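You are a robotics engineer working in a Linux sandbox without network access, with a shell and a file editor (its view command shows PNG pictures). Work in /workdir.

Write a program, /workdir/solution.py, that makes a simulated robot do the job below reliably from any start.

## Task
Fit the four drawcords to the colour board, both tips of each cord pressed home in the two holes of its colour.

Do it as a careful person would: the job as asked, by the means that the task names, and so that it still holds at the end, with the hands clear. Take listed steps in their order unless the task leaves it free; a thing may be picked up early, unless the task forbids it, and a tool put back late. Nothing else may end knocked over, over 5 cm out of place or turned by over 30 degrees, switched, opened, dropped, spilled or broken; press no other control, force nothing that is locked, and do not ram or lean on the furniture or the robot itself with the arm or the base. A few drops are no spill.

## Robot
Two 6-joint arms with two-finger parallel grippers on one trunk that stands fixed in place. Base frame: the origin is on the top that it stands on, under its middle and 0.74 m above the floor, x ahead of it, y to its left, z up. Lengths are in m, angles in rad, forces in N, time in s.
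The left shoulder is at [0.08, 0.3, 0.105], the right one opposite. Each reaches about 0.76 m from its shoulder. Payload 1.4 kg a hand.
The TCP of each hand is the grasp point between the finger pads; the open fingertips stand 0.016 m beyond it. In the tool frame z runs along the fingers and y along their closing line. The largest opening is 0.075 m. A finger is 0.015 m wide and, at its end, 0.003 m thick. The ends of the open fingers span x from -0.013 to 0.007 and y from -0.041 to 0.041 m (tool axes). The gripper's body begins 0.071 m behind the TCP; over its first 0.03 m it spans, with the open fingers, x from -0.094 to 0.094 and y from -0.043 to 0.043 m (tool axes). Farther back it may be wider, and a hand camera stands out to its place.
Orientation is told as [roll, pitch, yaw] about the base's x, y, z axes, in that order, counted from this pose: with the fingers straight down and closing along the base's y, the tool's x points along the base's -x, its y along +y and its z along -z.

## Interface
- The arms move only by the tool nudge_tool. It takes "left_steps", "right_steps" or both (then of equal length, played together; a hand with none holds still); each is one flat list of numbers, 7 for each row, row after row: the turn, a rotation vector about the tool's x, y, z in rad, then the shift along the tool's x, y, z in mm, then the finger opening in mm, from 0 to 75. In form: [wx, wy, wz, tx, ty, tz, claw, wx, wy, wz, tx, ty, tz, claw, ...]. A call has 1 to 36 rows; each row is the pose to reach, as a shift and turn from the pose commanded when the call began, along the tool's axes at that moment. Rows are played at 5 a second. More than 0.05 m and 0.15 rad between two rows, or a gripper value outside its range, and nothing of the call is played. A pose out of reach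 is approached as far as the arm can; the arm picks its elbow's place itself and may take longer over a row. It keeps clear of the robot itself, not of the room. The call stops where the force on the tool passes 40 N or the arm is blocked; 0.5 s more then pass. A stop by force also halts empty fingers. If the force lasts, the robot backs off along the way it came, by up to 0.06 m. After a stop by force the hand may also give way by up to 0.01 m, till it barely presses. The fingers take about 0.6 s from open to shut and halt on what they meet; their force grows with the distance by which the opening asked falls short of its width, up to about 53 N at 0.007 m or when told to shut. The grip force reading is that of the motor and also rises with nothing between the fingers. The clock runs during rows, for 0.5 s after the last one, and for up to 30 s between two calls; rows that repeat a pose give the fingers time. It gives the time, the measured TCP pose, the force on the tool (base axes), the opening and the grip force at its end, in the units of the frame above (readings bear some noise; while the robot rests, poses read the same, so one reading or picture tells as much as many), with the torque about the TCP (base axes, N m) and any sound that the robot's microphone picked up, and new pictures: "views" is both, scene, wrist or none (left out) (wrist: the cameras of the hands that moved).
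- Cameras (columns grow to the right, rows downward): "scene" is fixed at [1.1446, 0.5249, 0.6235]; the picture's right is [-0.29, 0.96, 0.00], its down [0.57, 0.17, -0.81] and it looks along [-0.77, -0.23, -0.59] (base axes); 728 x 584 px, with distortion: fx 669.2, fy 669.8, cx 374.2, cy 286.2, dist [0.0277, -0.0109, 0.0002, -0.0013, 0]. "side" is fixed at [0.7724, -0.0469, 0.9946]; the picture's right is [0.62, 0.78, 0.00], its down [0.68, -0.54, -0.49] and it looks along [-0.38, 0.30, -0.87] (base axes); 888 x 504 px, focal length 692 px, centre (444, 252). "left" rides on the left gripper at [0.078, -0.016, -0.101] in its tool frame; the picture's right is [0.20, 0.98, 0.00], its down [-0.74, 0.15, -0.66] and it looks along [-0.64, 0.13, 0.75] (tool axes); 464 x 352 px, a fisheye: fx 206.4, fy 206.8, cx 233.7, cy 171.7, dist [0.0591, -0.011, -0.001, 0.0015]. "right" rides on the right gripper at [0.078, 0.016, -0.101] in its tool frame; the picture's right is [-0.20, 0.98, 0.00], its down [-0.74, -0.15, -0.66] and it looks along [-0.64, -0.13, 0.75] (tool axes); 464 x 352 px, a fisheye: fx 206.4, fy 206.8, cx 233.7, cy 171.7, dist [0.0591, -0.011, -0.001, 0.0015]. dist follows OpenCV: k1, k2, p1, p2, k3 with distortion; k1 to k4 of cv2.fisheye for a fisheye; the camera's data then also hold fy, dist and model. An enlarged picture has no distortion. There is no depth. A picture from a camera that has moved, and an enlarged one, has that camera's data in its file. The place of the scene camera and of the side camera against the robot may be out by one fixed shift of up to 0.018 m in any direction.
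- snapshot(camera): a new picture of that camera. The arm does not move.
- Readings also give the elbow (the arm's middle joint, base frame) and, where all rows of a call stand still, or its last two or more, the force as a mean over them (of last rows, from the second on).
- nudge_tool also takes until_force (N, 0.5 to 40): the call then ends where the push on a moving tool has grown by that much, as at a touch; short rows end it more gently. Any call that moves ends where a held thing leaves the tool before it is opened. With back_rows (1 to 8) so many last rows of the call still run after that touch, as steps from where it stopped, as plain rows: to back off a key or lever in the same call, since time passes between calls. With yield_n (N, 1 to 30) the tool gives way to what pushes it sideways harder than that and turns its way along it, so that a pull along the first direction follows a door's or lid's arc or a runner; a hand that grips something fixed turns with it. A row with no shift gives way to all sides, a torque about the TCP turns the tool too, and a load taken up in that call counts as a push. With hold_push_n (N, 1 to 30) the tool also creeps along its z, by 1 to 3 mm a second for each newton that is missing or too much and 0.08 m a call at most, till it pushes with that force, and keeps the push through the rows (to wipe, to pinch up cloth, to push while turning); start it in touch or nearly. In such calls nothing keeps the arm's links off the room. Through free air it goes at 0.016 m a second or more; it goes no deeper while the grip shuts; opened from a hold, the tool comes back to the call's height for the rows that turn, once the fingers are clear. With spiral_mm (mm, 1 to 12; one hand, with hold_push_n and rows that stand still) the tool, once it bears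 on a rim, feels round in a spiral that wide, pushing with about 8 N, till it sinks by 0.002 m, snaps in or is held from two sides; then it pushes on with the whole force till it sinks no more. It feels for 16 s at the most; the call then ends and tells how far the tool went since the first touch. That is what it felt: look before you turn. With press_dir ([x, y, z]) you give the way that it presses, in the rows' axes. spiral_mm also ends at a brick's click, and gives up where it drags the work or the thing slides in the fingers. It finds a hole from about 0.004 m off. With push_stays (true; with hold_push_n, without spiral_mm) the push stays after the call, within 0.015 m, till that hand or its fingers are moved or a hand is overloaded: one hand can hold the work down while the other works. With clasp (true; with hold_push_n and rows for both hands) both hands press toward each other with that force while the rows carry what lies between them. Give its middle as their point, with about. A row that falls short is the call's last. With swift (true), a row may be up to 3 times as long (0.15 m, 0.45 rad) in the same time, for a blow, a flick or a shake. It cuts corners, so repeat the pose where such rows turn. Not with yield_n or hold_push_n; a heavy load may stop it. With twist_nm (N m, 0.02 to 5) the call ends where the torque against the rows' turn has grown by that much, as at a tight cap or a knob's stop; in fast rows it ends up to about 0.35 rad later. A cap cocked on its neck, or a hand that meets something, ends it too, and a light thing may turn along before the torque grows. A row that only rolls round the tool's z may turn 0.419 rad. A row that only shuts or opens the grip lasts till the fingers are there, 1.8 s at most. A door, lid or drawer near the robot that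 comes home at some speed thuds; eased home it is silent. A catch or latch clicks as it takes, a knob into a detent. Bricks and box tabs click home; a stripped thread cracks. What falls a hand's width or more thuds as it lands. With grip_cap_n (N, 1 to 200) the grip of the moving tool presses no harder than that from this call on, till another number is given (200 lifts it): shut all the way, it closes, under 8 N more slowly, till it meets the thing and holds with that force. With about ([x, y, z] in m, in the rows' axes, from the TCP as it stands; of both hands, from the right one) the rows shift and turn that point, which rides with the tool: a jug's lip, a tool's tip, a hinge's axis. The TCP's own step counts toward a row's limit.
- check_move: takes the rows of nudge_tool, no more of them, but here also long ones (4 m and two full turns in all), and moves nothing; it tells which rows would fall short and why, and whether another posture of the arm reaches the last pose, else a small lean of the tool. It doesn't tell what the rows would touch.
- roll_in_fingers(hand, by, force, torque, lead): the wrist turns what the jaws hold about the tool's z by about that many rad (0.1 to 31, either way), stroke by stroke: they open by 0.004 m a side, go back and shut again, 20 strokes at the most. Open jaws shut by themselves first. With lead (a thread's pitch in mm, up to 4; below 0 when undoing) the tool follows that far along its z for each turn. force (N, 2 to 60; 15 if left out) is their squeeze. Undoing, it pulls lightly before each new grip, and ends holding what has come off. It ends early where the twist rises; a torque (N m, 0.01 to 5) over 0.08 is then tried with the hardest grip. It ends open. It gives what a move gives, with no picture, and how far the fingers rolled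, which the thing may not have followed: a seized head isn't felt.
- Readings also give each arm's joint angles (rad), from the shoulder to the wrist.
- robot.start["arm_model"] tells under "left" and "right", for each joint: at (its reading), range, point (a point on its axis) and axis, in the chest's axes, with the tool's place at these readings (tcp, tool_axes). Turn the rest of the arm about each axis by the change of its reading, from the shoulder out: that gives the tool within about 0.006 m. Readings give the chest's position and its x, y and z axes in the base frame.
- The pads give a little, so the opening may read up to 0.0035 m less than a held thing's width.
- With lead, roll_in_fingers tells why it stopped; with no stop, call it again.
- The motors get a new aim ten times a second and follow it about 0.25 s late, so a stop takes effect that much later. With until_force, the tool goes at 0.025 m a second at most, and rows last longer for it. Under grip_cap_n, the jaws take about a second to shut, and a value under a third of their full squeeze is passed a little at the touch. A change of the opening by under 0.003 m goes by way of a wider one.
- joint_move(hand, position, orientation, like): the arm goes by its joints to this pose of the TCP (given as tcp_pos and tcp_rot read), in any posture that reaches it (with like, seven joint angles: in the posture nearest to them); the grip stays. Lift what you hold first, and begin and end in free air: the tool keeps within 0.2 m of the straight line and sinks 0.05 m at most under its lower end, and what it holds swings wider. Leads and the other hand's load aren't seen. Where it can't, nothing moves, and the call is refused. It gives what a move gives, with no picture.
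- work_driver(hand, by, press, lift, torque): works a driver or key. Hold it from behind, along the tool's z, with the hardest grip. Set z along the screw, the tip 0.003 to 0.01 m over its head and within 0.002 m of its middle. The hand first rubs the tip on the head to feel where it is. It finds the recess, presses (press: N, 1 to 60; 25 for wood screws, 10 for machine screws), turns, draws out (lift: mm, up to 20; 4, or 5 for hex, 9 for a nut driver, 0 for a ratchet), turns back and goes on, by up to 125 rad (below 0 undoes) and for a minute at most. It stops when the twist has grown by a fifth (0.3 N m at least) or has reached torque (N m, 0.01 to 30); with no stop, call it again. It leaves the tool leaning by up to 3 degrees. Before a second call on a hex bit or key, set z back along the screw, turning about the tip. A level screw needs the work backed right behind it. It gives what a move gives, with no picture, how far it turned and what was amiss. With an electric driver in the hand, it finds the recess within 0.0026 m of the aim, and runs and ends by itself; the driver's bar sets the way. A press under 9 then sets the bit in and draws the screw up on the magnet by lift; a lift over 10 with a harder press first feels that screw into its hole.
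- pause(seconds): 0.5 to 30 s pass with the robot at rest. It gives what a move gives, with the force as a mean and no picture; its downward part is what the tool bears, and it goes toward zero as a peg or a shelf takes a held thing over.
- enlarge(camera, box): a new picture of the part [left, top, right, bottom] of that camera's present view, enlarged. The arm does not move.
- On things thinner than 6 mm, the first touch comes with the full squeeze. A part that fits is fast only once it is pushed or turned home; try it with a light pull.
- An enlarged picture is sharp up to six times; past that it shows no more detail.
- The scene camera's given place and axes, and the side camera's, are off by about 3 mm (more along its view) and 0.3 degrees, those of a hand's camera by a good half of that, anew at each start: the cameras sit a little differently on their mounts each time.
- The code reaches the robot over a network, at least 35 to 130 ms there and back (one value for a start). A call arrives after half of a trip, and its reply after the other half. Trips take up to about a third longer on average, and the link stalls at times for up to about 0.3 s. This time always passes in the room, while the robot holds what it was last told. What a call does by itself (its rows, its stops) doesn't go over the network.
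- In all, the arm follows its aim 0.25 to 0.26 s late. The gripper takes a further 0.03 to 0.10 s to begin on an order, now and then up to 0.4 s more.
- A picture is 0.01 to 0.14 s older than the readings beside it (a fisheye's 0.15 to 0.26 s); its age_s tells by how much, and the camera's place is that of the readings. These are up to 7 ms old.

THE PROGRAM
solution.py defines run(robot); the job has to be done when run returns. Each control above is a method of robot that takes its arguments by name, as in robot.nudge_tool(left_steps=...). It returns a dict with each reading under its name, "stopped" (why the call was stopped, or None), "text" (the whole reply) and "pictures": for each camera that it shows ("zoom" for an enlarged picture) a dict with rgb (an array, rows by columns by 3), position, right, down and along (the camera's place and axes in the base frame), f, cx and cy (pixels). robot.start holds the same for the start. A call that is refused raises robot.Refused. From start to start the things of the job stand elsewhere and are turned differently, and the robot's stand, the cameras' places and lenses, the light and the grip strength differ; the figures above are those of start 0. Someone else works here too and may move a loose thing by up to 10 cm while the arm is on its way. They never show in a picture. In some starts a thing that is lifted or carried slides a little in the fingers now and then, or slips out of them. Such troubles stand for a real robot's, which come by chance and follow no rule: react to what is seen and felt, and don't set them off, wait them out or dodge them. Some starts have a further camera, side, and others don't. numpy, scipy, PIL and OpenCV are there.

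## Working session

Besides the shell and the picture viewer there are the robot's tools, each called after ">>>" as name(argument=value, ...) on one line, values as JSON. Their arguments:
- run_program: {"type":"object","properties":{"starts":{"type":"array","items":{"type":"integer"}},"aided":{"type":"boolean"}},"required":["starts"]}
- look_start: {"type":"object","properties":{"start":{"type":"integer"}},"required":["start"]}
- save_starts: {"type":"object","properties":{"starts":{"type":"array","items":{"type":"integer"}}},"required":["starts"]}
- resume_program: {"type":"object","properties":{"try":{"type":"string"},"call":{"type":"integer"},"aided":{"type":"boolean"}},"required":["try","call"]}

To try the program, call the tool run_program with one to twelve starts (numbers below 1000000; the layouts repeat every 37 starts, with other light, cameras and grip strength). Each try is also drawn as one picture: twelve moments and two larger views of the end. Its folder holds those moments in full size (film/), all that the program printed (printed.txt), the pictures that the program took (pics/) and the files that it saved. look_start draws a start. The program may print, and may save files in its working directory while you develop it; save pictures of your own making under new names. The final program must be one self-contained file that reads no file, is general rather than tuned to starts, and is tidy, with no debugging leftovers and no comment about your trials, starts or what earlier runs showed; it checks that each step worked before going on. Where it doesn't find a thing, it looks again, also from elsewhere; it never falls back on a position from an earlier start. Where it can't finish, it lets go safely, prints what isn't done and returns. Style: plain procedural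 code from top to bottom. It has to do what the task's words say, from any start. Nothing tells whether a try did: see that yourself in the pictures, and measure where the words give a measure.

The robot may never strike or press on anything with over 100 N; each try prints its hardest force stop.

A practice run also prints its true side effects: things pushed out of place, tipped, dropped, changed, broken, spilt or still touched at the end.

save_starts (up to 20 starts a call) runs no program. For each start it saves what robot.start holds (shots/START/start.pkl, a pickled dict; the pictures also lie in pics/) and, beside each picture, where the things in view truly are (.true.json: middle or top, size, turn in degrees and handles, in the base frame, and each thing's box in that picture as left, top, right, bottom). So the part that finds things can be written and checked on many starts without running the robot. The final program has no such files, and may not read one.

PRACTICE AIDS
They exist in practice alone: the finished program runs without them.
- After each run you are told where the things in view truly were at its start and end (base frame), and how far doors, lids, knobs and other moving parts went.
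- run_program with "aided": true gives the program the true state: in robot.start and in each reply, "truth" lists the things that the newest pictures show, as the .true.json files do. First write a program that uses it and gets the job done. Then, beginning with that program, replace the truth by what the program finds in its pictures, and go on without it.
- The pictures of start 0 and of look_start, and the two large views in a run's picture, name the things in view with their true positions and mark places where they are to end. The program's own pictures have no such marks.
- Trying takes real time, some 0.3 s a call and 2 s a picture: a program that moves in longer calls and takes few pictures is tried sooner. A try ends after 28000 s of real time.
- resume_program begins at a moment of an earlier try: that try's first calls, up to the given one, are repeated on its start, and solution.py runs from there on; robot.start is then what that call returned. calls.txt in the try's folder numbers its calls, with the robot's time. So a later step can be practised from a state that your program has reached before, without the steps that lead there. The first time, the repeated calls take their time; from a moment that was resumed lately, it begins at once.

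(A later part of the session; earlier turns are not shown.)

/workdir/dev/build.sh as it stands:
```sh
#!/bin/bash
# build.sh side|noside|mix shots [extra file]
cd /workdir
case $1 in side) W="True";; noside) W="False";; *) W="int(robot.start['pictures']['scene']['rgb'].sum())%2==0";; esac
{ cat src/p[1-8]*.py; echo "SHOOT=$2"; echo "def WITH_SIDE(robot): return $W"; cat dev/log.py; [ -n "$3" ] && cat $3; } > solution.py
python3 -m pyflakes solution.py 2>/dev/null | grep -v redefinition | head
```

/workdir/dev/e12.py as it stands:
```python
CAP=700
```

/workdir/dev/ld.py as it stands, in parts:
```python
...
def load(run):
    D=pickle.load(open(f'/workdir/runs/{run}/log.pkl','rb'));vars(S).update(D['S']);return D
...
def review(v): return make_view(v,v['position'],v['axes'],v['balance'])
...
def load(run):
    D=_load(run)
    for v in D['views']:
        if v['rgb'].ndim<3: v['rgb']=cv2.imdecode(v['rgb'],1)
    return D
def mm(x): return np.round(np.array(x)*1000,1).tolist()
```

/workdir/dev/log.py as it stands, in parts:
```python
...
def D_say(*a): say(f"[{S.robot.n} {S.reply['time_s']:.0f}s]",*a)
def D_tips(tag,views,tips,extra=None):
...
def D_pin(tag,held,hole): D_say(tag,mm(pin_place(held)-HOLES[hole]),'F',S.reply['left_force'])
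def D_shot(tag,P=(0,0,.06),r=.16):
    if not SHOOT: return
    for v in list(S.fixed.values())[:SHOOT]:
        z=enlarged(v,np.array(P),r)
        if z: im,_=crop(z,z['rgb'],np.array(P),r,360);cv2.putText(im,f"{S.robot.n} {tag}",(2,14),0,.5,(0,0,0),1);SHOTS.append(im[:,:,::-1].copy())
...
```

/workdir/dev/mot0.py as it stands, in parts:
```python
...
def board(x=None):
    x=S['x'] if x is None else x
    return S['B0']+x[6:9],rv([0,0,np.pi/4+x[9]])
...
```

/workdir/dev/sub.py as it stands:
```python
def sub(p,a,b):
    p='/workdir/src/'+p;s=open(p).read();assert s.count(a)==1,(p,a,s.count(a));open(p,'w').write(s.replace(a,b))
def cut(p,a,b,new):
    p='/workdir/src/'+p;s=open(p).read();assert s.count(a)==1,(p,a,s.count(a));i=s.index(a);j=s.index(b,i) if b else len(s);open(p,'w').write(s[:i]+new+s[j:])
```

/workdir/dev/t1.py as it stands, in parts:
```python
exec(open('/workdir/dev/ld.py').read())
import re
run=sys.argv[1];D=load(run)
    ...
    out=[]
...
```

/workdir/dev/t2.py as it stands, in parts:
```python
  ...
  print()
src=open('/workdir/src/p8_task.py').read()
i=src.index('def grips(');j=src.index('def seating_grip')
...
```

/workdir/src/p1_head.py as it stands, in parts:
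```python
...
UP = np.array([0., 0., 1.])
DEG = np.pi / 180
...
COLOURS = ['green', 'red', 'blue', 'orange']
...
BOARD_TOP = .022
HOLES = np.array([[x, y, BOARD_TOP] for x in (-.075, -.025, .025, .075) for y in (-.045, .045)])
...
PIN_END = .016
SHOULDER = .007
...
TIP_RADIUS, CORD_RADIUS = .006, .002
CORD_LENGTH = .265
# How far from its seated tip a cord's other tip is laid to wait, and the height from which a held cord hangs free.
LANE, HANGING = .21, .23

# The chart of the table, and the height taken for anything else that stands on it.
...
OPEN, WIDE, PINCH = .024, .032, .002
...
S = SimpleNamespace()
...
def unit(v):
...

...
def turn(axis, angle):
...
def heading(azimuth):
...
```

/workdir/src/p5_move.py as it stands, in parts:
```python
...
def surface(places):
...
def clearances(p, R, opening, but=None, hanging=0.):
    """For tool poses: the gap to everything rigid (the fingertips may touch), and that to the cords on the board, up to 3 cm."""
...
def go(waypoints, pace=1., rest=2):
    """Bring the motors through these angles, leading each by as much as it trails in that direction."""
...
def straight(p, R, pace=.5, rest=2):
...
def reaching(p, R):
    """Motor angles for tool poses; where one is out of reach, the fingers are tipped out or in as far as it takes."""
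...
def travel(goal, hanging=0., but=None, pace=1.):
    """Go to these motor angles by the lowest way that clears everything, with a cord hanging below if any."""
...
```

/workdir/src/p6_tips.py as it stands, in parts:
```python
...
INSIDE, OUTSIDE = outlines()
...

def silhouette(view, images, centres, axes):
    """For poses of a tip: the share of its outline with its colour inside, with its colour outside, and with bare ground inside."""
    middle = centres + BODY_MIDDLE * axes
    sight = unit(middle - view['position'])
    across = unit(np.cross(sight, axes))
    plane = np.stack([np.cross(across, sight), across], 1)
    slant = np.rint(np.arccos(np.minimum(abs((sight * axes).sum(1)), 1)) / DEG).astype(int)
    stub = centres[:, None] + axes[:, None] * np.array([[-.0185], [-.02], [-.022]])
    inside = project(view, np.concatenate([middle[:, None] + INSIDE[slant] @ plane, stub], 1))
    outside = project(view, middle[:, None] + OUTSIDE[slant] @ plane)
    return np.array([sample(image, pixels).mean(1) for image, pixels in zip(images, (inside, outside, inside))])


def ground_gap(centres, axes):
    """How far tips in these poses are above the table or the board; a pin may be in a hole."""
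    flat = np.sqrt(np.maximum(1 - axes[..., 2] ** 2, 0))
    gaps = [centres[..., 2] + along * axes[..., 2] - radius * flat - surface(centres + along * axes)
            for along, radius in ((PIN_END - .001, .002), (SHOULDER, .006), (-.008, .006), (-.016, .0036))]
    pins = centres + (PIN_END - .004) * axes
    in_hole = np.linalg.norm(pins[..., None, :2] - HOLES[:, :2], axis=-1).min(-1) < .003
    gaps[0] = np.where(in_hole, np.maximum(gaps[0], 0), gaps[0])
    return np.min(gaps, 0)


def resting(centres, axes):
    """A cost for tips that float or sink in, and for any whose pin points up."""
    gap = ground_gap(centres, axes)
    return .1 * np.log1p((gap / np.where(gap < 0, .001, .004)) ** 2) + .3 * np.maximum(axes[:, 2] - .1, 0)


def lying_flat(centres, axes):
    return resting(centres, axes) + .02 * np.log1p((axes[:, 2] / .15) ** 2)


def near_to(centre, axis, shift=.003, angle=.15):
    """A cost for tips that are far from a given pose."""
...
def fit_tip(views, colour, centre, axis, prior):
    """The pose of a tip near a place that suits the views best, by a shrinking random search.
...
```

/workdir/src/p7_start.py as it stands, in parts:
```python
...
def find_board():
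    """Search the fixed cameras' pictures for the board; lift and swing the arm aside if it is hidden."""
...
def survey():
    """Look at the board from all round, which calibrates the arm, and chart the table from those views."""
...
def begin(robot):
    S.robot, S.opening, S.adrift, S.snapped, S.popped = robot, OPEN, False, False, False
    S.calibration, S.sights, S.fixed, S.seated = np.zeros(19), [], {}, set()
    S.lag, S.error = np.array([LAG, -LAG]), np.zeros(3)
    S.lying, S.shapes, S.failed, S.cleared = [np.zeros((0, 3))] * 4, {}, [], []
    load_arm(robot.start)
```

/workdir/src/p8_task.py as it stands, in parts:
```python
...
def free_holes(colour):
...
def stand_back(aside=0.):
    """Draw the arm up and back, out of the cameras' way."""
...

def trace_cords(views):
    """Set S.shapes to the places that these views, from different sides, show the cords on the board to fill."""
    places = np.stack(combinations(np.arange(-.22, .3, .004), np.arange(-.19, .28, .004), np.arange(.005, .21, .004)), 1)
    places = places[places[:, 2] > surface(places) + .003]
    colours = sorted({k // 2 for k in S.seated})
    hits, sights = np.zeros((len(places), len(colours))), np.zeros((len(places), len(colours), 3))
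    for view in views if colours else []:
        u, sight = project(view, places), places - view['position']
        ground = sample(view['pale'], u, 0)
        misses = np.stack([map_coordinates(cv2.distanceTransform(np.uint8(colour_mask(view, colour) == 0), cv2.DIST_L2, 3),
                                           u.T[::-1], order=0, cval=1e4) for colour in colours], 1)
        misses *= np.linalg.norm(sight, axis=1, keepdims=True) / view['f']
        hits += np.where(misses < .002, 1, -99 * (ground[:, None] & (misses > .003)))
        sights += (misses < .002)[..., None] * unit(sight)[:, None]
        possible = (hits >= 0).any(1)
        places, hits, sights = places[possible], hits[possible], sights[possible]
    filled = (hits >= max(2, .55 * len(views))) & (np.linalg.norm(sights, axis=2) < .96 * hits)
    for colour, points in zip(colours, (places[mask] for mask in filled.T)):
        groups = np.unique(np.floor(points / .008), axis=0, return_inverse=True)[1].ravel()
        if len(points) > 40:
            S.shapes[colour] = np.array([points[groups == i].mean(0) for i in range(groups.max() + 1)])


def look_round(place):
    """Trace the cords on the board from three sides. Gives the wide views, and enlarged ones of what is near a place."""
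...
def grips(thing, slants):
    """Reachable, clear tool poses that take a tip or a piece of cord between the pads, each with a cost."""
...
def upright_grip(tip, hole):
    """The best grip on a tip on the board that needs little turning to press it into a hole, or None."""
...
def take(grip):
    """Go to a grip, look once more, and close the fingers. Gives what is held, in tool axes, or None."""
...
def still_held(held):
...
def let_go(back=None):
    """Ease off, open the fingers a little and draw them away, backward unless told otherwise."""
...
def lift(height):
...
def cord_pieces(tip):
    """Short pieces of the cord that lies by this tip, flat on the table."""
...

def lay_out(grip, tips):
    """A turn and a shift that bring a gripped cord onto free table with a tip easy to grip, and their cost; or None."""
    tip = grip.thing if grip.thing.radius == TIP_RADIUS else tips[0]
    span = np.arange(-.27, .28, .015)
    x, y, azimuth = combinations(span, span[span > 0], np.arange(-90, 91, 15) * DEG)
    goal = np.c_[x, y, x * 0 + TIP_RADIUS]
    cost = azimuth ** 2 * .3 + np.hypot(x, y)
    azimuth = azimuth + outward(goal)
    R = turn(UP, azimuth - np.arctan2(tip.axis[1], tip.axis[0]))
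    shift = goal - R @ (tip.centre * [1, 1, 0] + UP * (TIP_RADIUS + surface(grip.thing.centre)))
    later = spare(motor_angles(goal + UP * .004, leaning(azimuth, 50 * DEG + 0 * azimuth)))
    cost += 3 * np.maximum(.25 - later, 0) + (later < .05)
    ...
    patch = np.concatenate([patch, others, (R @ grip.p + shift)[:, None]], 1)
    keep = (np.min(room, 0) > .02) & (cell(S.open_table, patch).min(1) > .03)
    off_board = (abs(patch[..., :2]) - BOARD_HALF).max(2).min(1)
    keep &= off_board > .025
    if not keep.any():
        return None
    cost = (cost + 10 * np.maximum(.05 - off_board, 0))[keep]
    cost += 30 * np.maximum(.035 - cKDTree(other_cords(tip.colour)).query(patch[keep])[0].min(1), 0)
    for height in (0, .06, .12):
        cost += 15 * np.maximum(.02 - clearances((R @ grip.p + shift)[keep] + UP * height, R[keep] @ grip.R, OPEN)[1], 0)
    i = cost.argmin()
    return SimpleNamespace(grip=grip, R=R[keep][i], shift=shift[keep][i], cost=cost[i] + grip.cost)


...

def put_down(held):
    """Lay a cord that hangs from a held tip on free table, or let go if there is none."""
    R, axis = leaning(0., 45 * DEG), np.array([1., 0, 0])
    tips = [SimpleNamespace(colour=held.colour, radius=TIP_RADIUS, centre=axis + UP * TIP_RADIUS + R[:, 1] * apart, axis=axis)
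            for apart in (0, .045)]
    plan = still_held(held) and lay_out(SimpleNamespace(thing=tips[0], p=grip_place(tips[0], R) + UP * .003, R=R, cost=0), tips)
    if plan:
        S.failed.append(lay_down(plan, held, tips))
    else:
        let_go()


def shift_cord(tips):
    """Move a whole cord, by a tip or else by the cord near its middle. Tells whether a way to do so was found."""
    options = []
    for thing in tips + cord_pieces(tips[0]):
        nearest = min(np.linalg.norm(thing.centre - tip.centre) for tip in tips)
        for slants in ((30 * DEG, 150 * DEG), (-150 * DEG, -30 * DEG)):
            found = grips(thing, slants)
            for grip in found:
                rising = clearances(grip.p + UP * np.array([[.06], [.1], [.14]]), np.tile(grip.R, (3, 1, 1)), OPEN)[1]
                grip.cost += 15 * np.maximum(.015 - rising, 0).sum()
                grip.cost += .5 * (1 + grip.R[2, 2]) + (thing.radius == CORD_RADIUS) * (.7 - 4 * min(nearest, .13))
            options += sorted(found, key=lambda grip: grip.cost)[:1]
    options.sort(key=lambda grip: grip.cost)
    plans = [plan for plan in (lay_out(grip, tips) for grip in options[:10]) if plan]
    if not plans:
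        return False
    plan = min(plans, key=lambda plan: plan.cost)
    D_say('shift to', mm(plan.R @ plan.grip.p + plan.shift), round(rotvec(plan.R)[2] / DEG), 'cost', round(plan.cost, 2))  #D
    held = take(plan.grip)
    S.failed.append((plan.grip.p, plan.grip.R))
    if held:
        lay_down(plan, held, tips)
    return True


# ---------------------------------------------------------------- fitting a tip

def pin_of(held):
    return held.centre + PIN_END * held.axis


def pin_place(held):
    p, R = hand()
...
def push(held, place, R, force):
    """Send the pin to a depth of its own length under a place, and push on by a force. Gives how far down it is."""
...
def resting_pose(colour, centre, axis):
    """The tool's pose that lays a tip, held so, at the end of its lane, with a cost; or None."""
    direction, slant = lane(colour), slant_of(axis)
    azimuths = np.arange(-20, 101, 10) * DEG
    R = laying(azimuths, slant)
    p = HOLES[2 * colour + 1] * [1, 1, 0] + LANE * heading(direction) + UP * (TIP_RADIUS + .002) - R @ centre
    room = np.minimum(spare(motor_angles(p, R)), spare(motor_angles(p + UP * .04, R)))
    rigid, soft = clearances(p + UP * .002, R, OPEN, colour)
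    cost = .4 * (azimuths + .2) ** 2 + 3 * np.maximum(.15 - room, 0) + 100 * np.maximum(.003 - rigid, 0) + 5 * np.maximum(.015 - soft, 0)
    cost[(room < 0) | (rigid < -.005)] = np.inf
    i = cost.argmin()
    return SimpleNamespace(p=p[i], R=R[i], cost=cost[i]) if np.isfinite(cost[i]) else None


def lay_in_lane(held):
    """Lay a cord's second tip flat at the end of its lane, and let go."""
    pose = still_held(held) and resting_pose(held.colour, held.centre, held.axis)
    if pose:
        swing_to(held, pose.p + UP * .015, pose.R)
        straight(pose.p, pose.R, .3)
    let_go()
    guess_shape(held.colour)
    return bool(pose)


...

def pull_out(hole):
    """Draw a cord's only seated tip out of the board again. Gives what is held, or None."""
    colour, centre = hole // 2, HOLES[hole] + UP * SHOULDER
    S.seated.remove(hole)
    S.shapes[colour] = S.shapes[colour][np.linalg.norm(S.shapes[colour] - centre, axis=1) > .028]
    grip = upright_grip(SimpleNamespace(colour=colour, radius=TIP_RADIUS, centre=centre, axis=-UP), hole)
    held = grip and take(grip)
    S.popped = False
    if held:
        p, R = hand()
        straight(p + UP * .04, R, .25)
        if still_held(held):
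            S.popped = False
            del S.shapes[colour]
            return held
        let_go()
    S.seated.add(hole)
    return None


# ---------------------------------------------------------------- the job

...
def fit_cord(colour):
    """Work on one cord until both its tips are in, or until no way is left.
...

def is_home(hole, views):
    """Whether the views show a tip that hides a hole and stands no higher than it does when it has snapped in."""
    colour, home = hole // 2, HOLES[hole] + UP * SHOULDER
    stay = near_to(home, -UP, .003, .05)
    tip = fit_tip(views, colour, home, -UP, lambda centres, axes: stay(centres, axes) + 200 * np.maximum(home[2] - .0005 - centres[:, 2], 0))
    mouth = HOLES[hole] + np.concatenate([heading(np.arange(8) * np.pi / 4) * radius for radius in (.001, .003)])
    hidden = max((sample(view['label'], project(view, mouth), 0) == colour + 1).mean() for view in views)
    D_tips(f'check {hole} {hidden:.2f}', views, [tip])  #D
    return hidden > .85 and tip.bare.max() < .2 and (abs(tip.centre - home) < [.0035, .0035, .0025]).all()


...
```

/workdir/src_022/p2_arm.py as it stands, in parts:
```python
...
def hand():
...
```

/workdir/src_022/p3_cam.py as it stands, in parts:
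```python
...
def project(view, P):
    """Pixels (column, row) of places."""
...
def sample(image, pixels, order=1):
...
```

```bash
cd /workdir; cp -r src src_023; cat > dev/edit1.py <<'E'
from sub import *
# board occlusion
cut('p6_tips.py','    inside = project(view, np.concatenate([middle','def ground_gap','''    inside = np.concatenate([middle[:, None] + INSIDE[slant] @ plane, stub], 1)
    right, bare = (sample(image, project(view, inside)) for image in images[::2])
    spill = sample(images[1], project(view, middle[:, None] + OUTSIDE[slant] @ plane))
    return np.array([right.mean(1), spill.mean(1), (bare * ~behind_board(view, inside)).mean(1)])


''')
sub('p6_tips.py','def silhouette(','''def behind_board(view, places):
    """Whether the board's top hides places that lie beside it."""
    sight = view['position'] - places
    rise = (BOARD_TOP + .001 - places[..., 2:]) / sight[..., 2:]
    return (rise[..., 0] > 0) & (surface(places) == 0) & (surface(places + rise * sight) > 0)


def silhouette(''')
sub('p6_tips.py','.3 * np.maximum(axes[:, 2] - .1, 0)','.5 * np.maximum(axes[:, 2] - .3, 0)')
sub('p6_tips.py','and for any whose pin points up.','and for any whose pin points farther up than its taper allows.')
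sub('p6_tips.py','.02 * np.log1p((axes[:, 2] / .15) ** 2)','.02 * np.log1p((axes[:, 2] / np.where(axes[:, 2] > 0, .25, .15)) ** 2)')
# tracing
sub('p8_task.py','''    hits, sights = np.zeros((len(places), len(colours))), np.zeros((len(places), len(colours), 3))
''','''    hits, sights, shown = np.zeros((len(places), len(colours))), np.zeros((len(places), len(colours), 3)), np.zeros(len(places))
''')
sub('p8_task.py','''        possible = (hits >= 0).any(1)
        places, hits, sights = places[possible], hits[possible], sights[possible]
    filled = (hits >= max(2, .55 * len(views))) &''','''        shown += ((u > 0) & (u < view['label'].shape[::-1])).all(1)
        possible = (hits >= 0).any(1)
        places, hits, sights, shown = places[possible], hits[possible], sights[possible], shown[possible]
    filled = (hits >= np.maximum(2, .55 * shown[:, None])) &''')
# laying out
cut('p8_task.py','def lay_out(','    span = np.arange(-.27','''def turned_over(tip, piece):
    """A tip as it comes to lie when its cord is turned over about a piece of it."""
    R = turn(unit(piece.axis * [1, 1, 0]), np.pi)
    centre = piece.centre + R @ (tip.centre - piece.centre)
    return SimpleNamespace(colour=tip.colour, centre=np.r_[centre[:2], TIP_RADIUS], axis=R @ tip.axis)


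def laying_way(grip, tips):
    """The TCP's way down to a grip that lets the hanging tips land first and draws the rest of the cord out flat."""
    hanging = [tip.centre - grip.p for tip in tips if tip is not grip.thing]
    away = (np.mean(hanging or [np.zeros(3)], 0) + .04 * tips[0].axis) * [1, 1, 0]
    height = .21 if grip.thing.radius == TIP_RADIUS else .165
    t = np.linspace(0, 1, 9)[:, None]
    return grip.p + away * (1 - np.sin(t * np.pi / 2)) + UP * (.003 + height * (1 - t))


def lay_out(grip, tips):
    """The way and the tool's axes that lay a gripped cord on free table with a tip easy to grip, and their cost; or None."""
    tip = grip.thing if grip.thing.radius == TIP_RADIUS else tips[0]
''')
cut('p8_task.py','''    for height in (0, .06, .12):
        cost += 15''','def put_down','''    best = cost.argsort()[:400]
    R, shift, cost, way = R[keep][best], shift[keep][best], cost[best], laying_way(grip, tips)
    for place in (*way[::2], grip.p - .07 * grip.R[:, 2]):
        rigid, soft = clearances(R @ place + shift + UP * .003, R @ grip.R, OPEN)
        cost += 50 * np.maximum(.003 - rigid, 0) + 15 * np.maximum(.025 - soft, 0)
    i = cost.argmin()
    return SimpleNamespace(grip=grip, way=way @ R[i].T + shift[i], R=R[i] @ grip.R, cost=cost[i] + grip.cost)


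def lay_down(plan, held):
    lift(HANGING)
    travel(reaching(np.r_[plan.way[0, :2], HANGING], plan.R), HANGING, pace=.7)
    if still_held(held):
        go(reaching(plan.way, plan.R), .5)
    let_go()
    D_shot('laid', plan.way[-1], .16)  #D


''')
sub('p8_task.py','''        S.failed.append(lay_down(plan, held, tips))
''','''        lay_down(plan, held)
        S.failed.append((plan.way[-1], plan.R))
''')
cut('p8_task.py','def shift_cord(','# ---------------------------------------------------------------- fitting a tip','''def shift_cord(tips):
    """Move a whole cord, by a tip or else by the cord near its middle. Tells whether a way to do so was found.

    A cord whose pins all point upward is turned over on the way.
    """
    upturned = all(tip.axis[2] > .12 for tip in tips)
    options = []
    for thing in tips + cord_pieces(tips[0]):
        limp, offsets = thing.radius == CORD_RADIUS, np.array([tip.centre for tip in tips]) - thing.centre
        flips = upturned and limp and abs(thing.axis @ unit(offsets.mean(0))) < .6
        for slants in ((30 * DEG, 150 * DEG), (-150 * DEG, -30 * DEG)):
            found = grips(thing, slants)
            for grip in found:
                rising = clearances(grip.p + UP * np.array([[.06], [.1], [.14]]), np.tile(grip.R, (3, 1, 1)), OPEN)[1]
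                grip.cost += 15 * np.maximum(.015 - rising, 0).sum() + .5 * (1 + grip.R[2, 2]) - flips
                grip.cost += limp * (.7 - 4 * min(*np.linalg.norm(offsets, axis=1), .13))
                grip.tips = [turned_over(tip, thing) for tip in tips] if flips else tips
            options += sorted(found, key=lambda grip: grip.cost)[:1]
    options.sort(key=lambda grip: grip.cost)
    plans = [plan for plan in (lay_out(grip, grip.tips) for grip in options[:10]) if plan]
    if not plans:
        return False
    plan = min(plans, key=lambda plan: plan.cost)
    D_say('shift to', mm(plan.way[-1]), 'from', mm(plan.way[0]), 'cost', round(plan.cost, 2), plan.grip.tips is not tips)  #D
    held = take(plan.grip)
    S.failed.append((plan.grip.p, plan.grip.R))
    if held:
        lay_down(plan, held)
    return True


''')
# second tip, pressing again
sub('p8_task.py','''    pose = still_held(held) and resting_pose(held.colour, held.centre, held.axis)
''','''    pose = still_held(held) and resting_pose(held.colour, held.centre, held.axis)
''')
sub('p8_task.py','''    """The tool's pose that lays a tip, held so, at the end of its lane, with a cost; or None."""
''','''    """The tool's pose that lays a tip, held so, at the end of its lane, with a cost; or None."""
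    if 2 * colour in S.seated:
        return None
''')
cut('p8_task.py','def pull_out(','# ---------------------------------------------------------------- the job','''def take_seated(hole, rise=0.):
    """Grip a tip that stands in a hole; it counts as loose from then on. Gives what is held, or None."""
    colour, centre = hole // 2, HOLES[hole] + UP * (SHOULDER + rise)
    S.seated.remove(hole)
    S.shapes[colour] = S.shapes[colour][np.linalg.norm(S.shapes[colour] - centre, axis=1) > .028]
    grip = upright_grip(SimpleNamespace(colour=colour, radius=TIP_RADIUS, centre=centre, axis=-UP), hole)
    if not grip:
        return None
    held = take(grip)
    S.failed.append((grip.p, grip.R))
    return held


def pull_out(hole):
    """Draw a cord's only seated tip out of the board again. Gives what is held, or None."""
    held = take_seated(hole)
    if held:
        p, R = hand()
        straight(p + UP * .04, R, .25)
        if still_held(held):
            S.popped = False
            del S.shapes[held.colour]
            return held
        let_go()
    S.seated.add(hole)
    return None


def press_again(hole, rise):
    """Press home a tip that a tug at its cord has raised in its hole."""
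    held = take_seated(hole, rise)
    if held:
        S.trail = S.lag.mean(0)
        push(held, pin_place(held) * [1, 1, 0] + UP * BOARD_TOP, hand()[1], 15)
        D_pin('pressed again', held, hole)  #D
        let_go()
    S.seated.add(hole)


''')
cut('p8_task.py','def is_home(',None,'''def rise_of(hole, views):
    """How much higher the views show a hole's tip to stand than one that is pressed home; infinite if it is not in the hole."""
    colour, home = hole // 2, HOLES[hole] + UP * SHOULDER
    stay = near_to(home, -UP, .003, .05)
    tip = fit_tip(views, colour, home, -UP, lambda centres, axes: stay(centres, axes) + 200 * np.maximum(home[2] - .0005 - centres[:, 2], 0))
    mouth = HOLES[hole] + np.concatenate([heading(np.arange(8) * np.pi / 4) * radius for radius in (.001, .003)])
    hidden = max((sample(view['label'], project(view, mouth), 0) == colour + 1).mean() for view in views)
    D_tips(f'check {hole} {hidden:.2f} {mm(tip.centre[2] - home[2])}', views, [tip])  #D
    there = hidden > .85 and tip.bare.max() < .2 and (abs(tip.centre - home) < .0035).all()
    return tip.centre[2] - home[2] if there else np.inf


def check_board():
    """Look at every tip that was heard to snap in. One that is out counts as loose again, one that stands proud is pressed anew.

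    Gives the holes whose tips still stand proud.
    """
    while True:
        S.popped = False
        views, proud = look_round(UP * .03)[1], {}
        for hole in sorted(S.seated):
            S.seated.remove(hole)
            rise = rise_of(hole, views)
            if rise < np.inf:
                S.seated.add(hole)
                proud.update({hole: rise} if rise > PROUD else {})
        S.shapes = {colour: shape for colour, shape in S.shapes.items() if len(free_holes(colour)) < 2}
        hole = next((hole for hole in proud if S.pressed.count(hole) < 3), None)
        if hole is None:
            return list(proud)
        S.pressed.append(hole)
        press_again(hole, proud[hole])


def run(robot):
    begin(robot)
    if not find_board() or not survey():
        print('Not done: the colour board was not found, no cord is fitted.')
        return
    failures, proud = [0] * 4, []
    for _ in range(20):
        # The hand leans toward the board's green end when it presses, so the far colours go first.
        waiting = [colour for colour in (3, 2, 1, 0) if free_holes(colour) and failures[colour] < 4]
        if not waiting:
            break
        colour = min(waiting, key=lambda colour: failures[colour] // 2)
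        fit_cord(colour)
        proud = check_board()
        failures[colour] += bool(free_holes(colour))
    stand_back()
    for colour, name in enumerate(COLOURS):
        if free_holes(colour):
            print(f"Not done: {len(free_holes(colour))} of the {name} cord's tips are not in the board.")
    for hole in proud:
        print(f'Not done: a tip of the {COLOURS[hole // 2]} cord is in its hole but not pressed fully home.')
    if len(S.seated) == len(HOLES) and not proud:
        print('Done: all four cords are fitted.')
''')
sub('p1_head.py','CORD_LENGTH = .265\n','CORD_LENGTH = .265\n# A seated tip that is seen to stand higher than this is not yet home.\nPROUD = .0014\n')
sub('p7_start.py','S.lying, S.shapes, S.failed, S.cleared = [np.zeros((0, 3))] * 4, {}, [], []','S.lying, S.shapes, S.failed, S.cleared, S.pressed = [np.zeros((0, 3))] * 4, {}, [], [], []')
E
cd dev && python3 edit1.py; cd ..; python3 dev/t1.py 023_start6 8
cat > dev/t4.py <<'E'
exec(open('/workdir/dev/ld.py').read())
for run,ns in (('023_start0',(155,351,622)),('023_start3',(314,365)),('023_start7',None)):
    D=load(run)
    st=[s for s in D['states'] if 'shapes' in s]
    for s in st:
        if ns and s['n'] not in ns: continue
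        V=[review(v) for v in D['views'] if v['n']==s['n'] and v['tag']=='wide'];S.seated=s['seated'];S.shapes={}
        trace_cords(V)
        print(run,s['n'],len(V),{c:(len(s['shapes'][c]),len(P),mm(s['shapes'][c].max(0)[2]),mm(P.min(0).round(3)),mm(P.max(0).round(3))) for c,P in S.shapes.items()})
E
python3 dev/t4.py | sed 's/\.0\b//g'
```

```text
40 examine true 90 run 90 [0.71 0.8 ] [(89, np.float64(6.1)), (88, np.float64(6.2)), (88, np.float64(6.2)), (87, np.float64(5.5))]
46 again true 90 run 91 [0.67 0.   0.81] [(92, np.float64(6.3)), (93, np.float64(6.4)), (93, np.float64(6.4)), (93, np.float64(6.2))]
71 examine true 107 run 99 [0.72 0.8 ] [(107, np.float64(8.1)), (107, np.float64(8.3)), (107, np.float64(8.4)), (107, np.float64(8.6))]
73 examine true 102 run 95 [0.68 0.79] [(104, np.float64(8.2)), (105, np.float64(8.4)), (105, np.float64(8.4)), (106, np.float64(8.7))]
78 again true 102 run 98 [0.69 0.07 0.84] [(104, np.float64(8.2)), (106, np.float64(8.3)), (105, np.float64(8.4)), (106, np.float64(8.5))]
102 examine true 107 run 100 [0.82 0.8 ] [(106, np.float64(8.4)), (107, np.float64(8.8)), (107, np.float64(8.5)), (107, np.float64(8.7))]
104 examine true 103 run 96 [0.76 0.81] [(100, np.float64(8.0)), (101, np.float64(8.0)), (101, np.float64(8.0)), (100, np.float64(8.0))]
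109 again true 103 run 98 [0.75 0.31 0.86] [(104, np.float64(7.9)), (104, np.float64(7.8)), (104, np.float64(7.8)), (104, np.float64(8.2))]
023_start0 155 4 {3: (75, 90, 147.4, [52, -82, 37], [212, 62, 161])}
023_start0 351 4 {2: (86, 88, 161, [-6, 46, 5], [66, 108, 161]), 3: (76, 82, 98.6, [-4, -90, 41], [216, 54, 169])}
023_start0 622 4 {0: (75, 74, 74.3, [-144, -43, 33], [-71, 43, 74]), 1: (66, 72, 97, [-101, -106, 35], [75, 46, 177]), 2: (52, 53, 113, [-37, -43, 53], [32, 46, 113]), 3: (53, 83, 90.6, [-12, -150, 37], [224, 44, 201])}
023_start3 314 5 {2: (91, 89, 89.8, [27, 46, 5], [90, 260, 90]), 3: (74, 78, 153, [60, -154, 53], [250, 70, 173])}
023_start3 365 5 {2: (104, 105, 137, [24, -122, 9], [120, -44, 137]), 3: (71, 74, 153, [60, -174, 53], [252, 70, 193])}
023_start7 73 4 {3: (104, 124, 146.3, [76, -92, 5], [232, 132, 177])}
023_start7 114 4 {3: (46, 94, 157, [58, -52, 52], [114, 51, 161])}
023_start7 187 4 {2: (73, 77, 147.4, [28, 38, 5], [100, 100, 147]), 3: (68, 82, 161, [58, -102, 53], [184, 50, 185])}
023_start7 225 4 {2: (78, 110, 161, [2, -42, 59], [32, 62, 161]), 3: (35, 120, 161, [56, -58, 45], [116, 51, 161])}
023_start7 293 4 {1: (89, 631, 186.3, [-46, -170, 5], [218, 100, 209]), 2: (36, 40, 157, [2, -14, 83], [32, 50, 161]), 3: (52, 85, 146, [24, -82, 53], [88, 66, 197])}
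023_start7 332 4 {1: (106, 157, 201, [-72, -190, 29], [217, 52, 201]), 2: (74, 111, 157, [1, -46, 57], [36, 61, 161]), 3: (42, 125, 157, [56, -54, 53], [112, 51, 161])}
023_start7 382 4 {0: (97, 101, 161, [-78, 45, 5], [-36, 118, 161]), 1: (66, 115, 161, [-100, -116, 57], [56, 106, 209]), 2: (21, 27, 157, [2, -10, 109], [36, 46, 157]), 3: (42, 70, 157, [-92, -50, 53], [116, 206, 209])}
023_start7 424 4 {0: (56, 58, 139, [-140, -46, 59], [-72, 42, 139]), 1: (97, 152, 155, [-60, -190, 52], [169, 54, 205]), 2: (59, 77, 155, [-20, -42, 61], [40, 50, 209]), 3: (42, 158, 157, [48, -50, 37], [120, 50, 163])}
```

```bash
cd /workdir; cat > dev/edit2.py <<'E'
from sub import *
sub('p8_task.py','''    for colour, points in zip(colours, (places[mask] for mask in filled.T)):
''','''    for colour, mask in zip(colours, filled.T):
        points = places[mask & (length_needed(colour, places) < CORD_LENGTH + .012)]
''')
sub('p8_task.py','def trace_cords(','''def length_needed(colour, places):
    """The least length of a cord on the board that passes through each place."""
    return sum(np.linalg.norm(places - HOLES[k] - UP * (SHOULDER + PIN_END), axis=1) if k in S.seated else places[:, 2] - .07
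               for k in (2 * colour, 2 * colour + 1))


def trace_cords(''')
E
cd dev && python3 edit2.py; cd ..;python3 dev/t4.py | sed 's/\.0\b//g'
```

```text
023_start0 155 4 {3: (75, 85, 147.4, [52, -70, 37], [120, 62, 147])}
023_start0 351 4 {2: (86, 88, 161, [-6, 46, 5], [66, 108, 161]), 3: (76, 71, 98.6, [-4, -42, 41], [116, 54, 165])}
023_start0 622 4 {0: (75, 74, 74.3, [-144, -43, 33], [-71, 43, 74]), 1: (66, 68, 97, [-101, -42, 35], [40, 46, 93]), 2: (52, 53, 113, [-37, -43, 53], [32, 46, 113]), 3: (53, 60, 90.6, [-12, -42, 37], [76, 44, 91])}
023_start3 314 5 {2: (91, 89, 89.8, [27, 46, 5], [90, 260, 90]), 3: (74, 74, 153, [60, -44, 53], [90, 70, 153])}
023_start3 365 5 {2: (104, 105, 137, [24, -122, 9], [120, -44, 137]), 3: (71, 68, 153, [60, -44, 53], [90, 70, 153])}
023_start7 73 4 {3: (104, 116, 146.3, [76, 46, 5], [137, 132, 147])}
023_start7 114 4 {3: (46, 94, 157, [58, -52, 52], [114, 51, 161])}
023_start7 187 4 {2: (73, 77, 147.4, [28, 38, 5], [100, 100, 147]), 3: (68, 69, 161, [58, -50, 53], [90, 50, 161])}
023_start7 225 4 {2: (78, 110, 161, [2, -42, 59], [32, 62, 161]), 3: (35, 120, 161, [56, -58, 45], [116, 51, 161])}
023_start7 293 4 {1: (89, 138, 186.3, [-39, -94, 5], [180, 100, 186]), 2: (36, 40, 157, [2, -14, 83], [32, 50, 161]), 3: (52, 78, 146, [32, -50, 53], [88, 66, 163])}
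023_start7 332 4 {1: (106, 103, 201, [-60, -45, 29], [68, 52, 165]), 2: (74, 111, 157, [1, -46, 57], [36, 61, 161]), 3: (42, 125, 157, [56, -54, 53], [112, 51, 161])}
023_start7 382 4 {0: (97, 101, 161, [-78, 45, 5], [-36, 118, 161]), 1: (66, 70, 161, [-72, -34, 57], [56, 54, 169]), 2: (21, 27, 157, [2, -10, 109], [36, 46, 157]), 3: (42, 65, 157, [40, -18, 53], [116, 50, 157])}
023_start7 424 4 {0: (56, 58, 139, [-140, -46, 59], [-72, 42, 139]), 1: (97, 103, 155, [-60, -46, 52], [-12, 51, 155]), 2: (59, 76, 155, [2, -42, 61], [40, 50, 163]), 3: (42, 158, 157, [48, -50, 37], [120, 50, 163])}
```

```bash
cd /workdir; echo "CAP=900" > dev/e12.py; dev/build.sh mix 1 dev/e12.py
```

```text
(no output)
```

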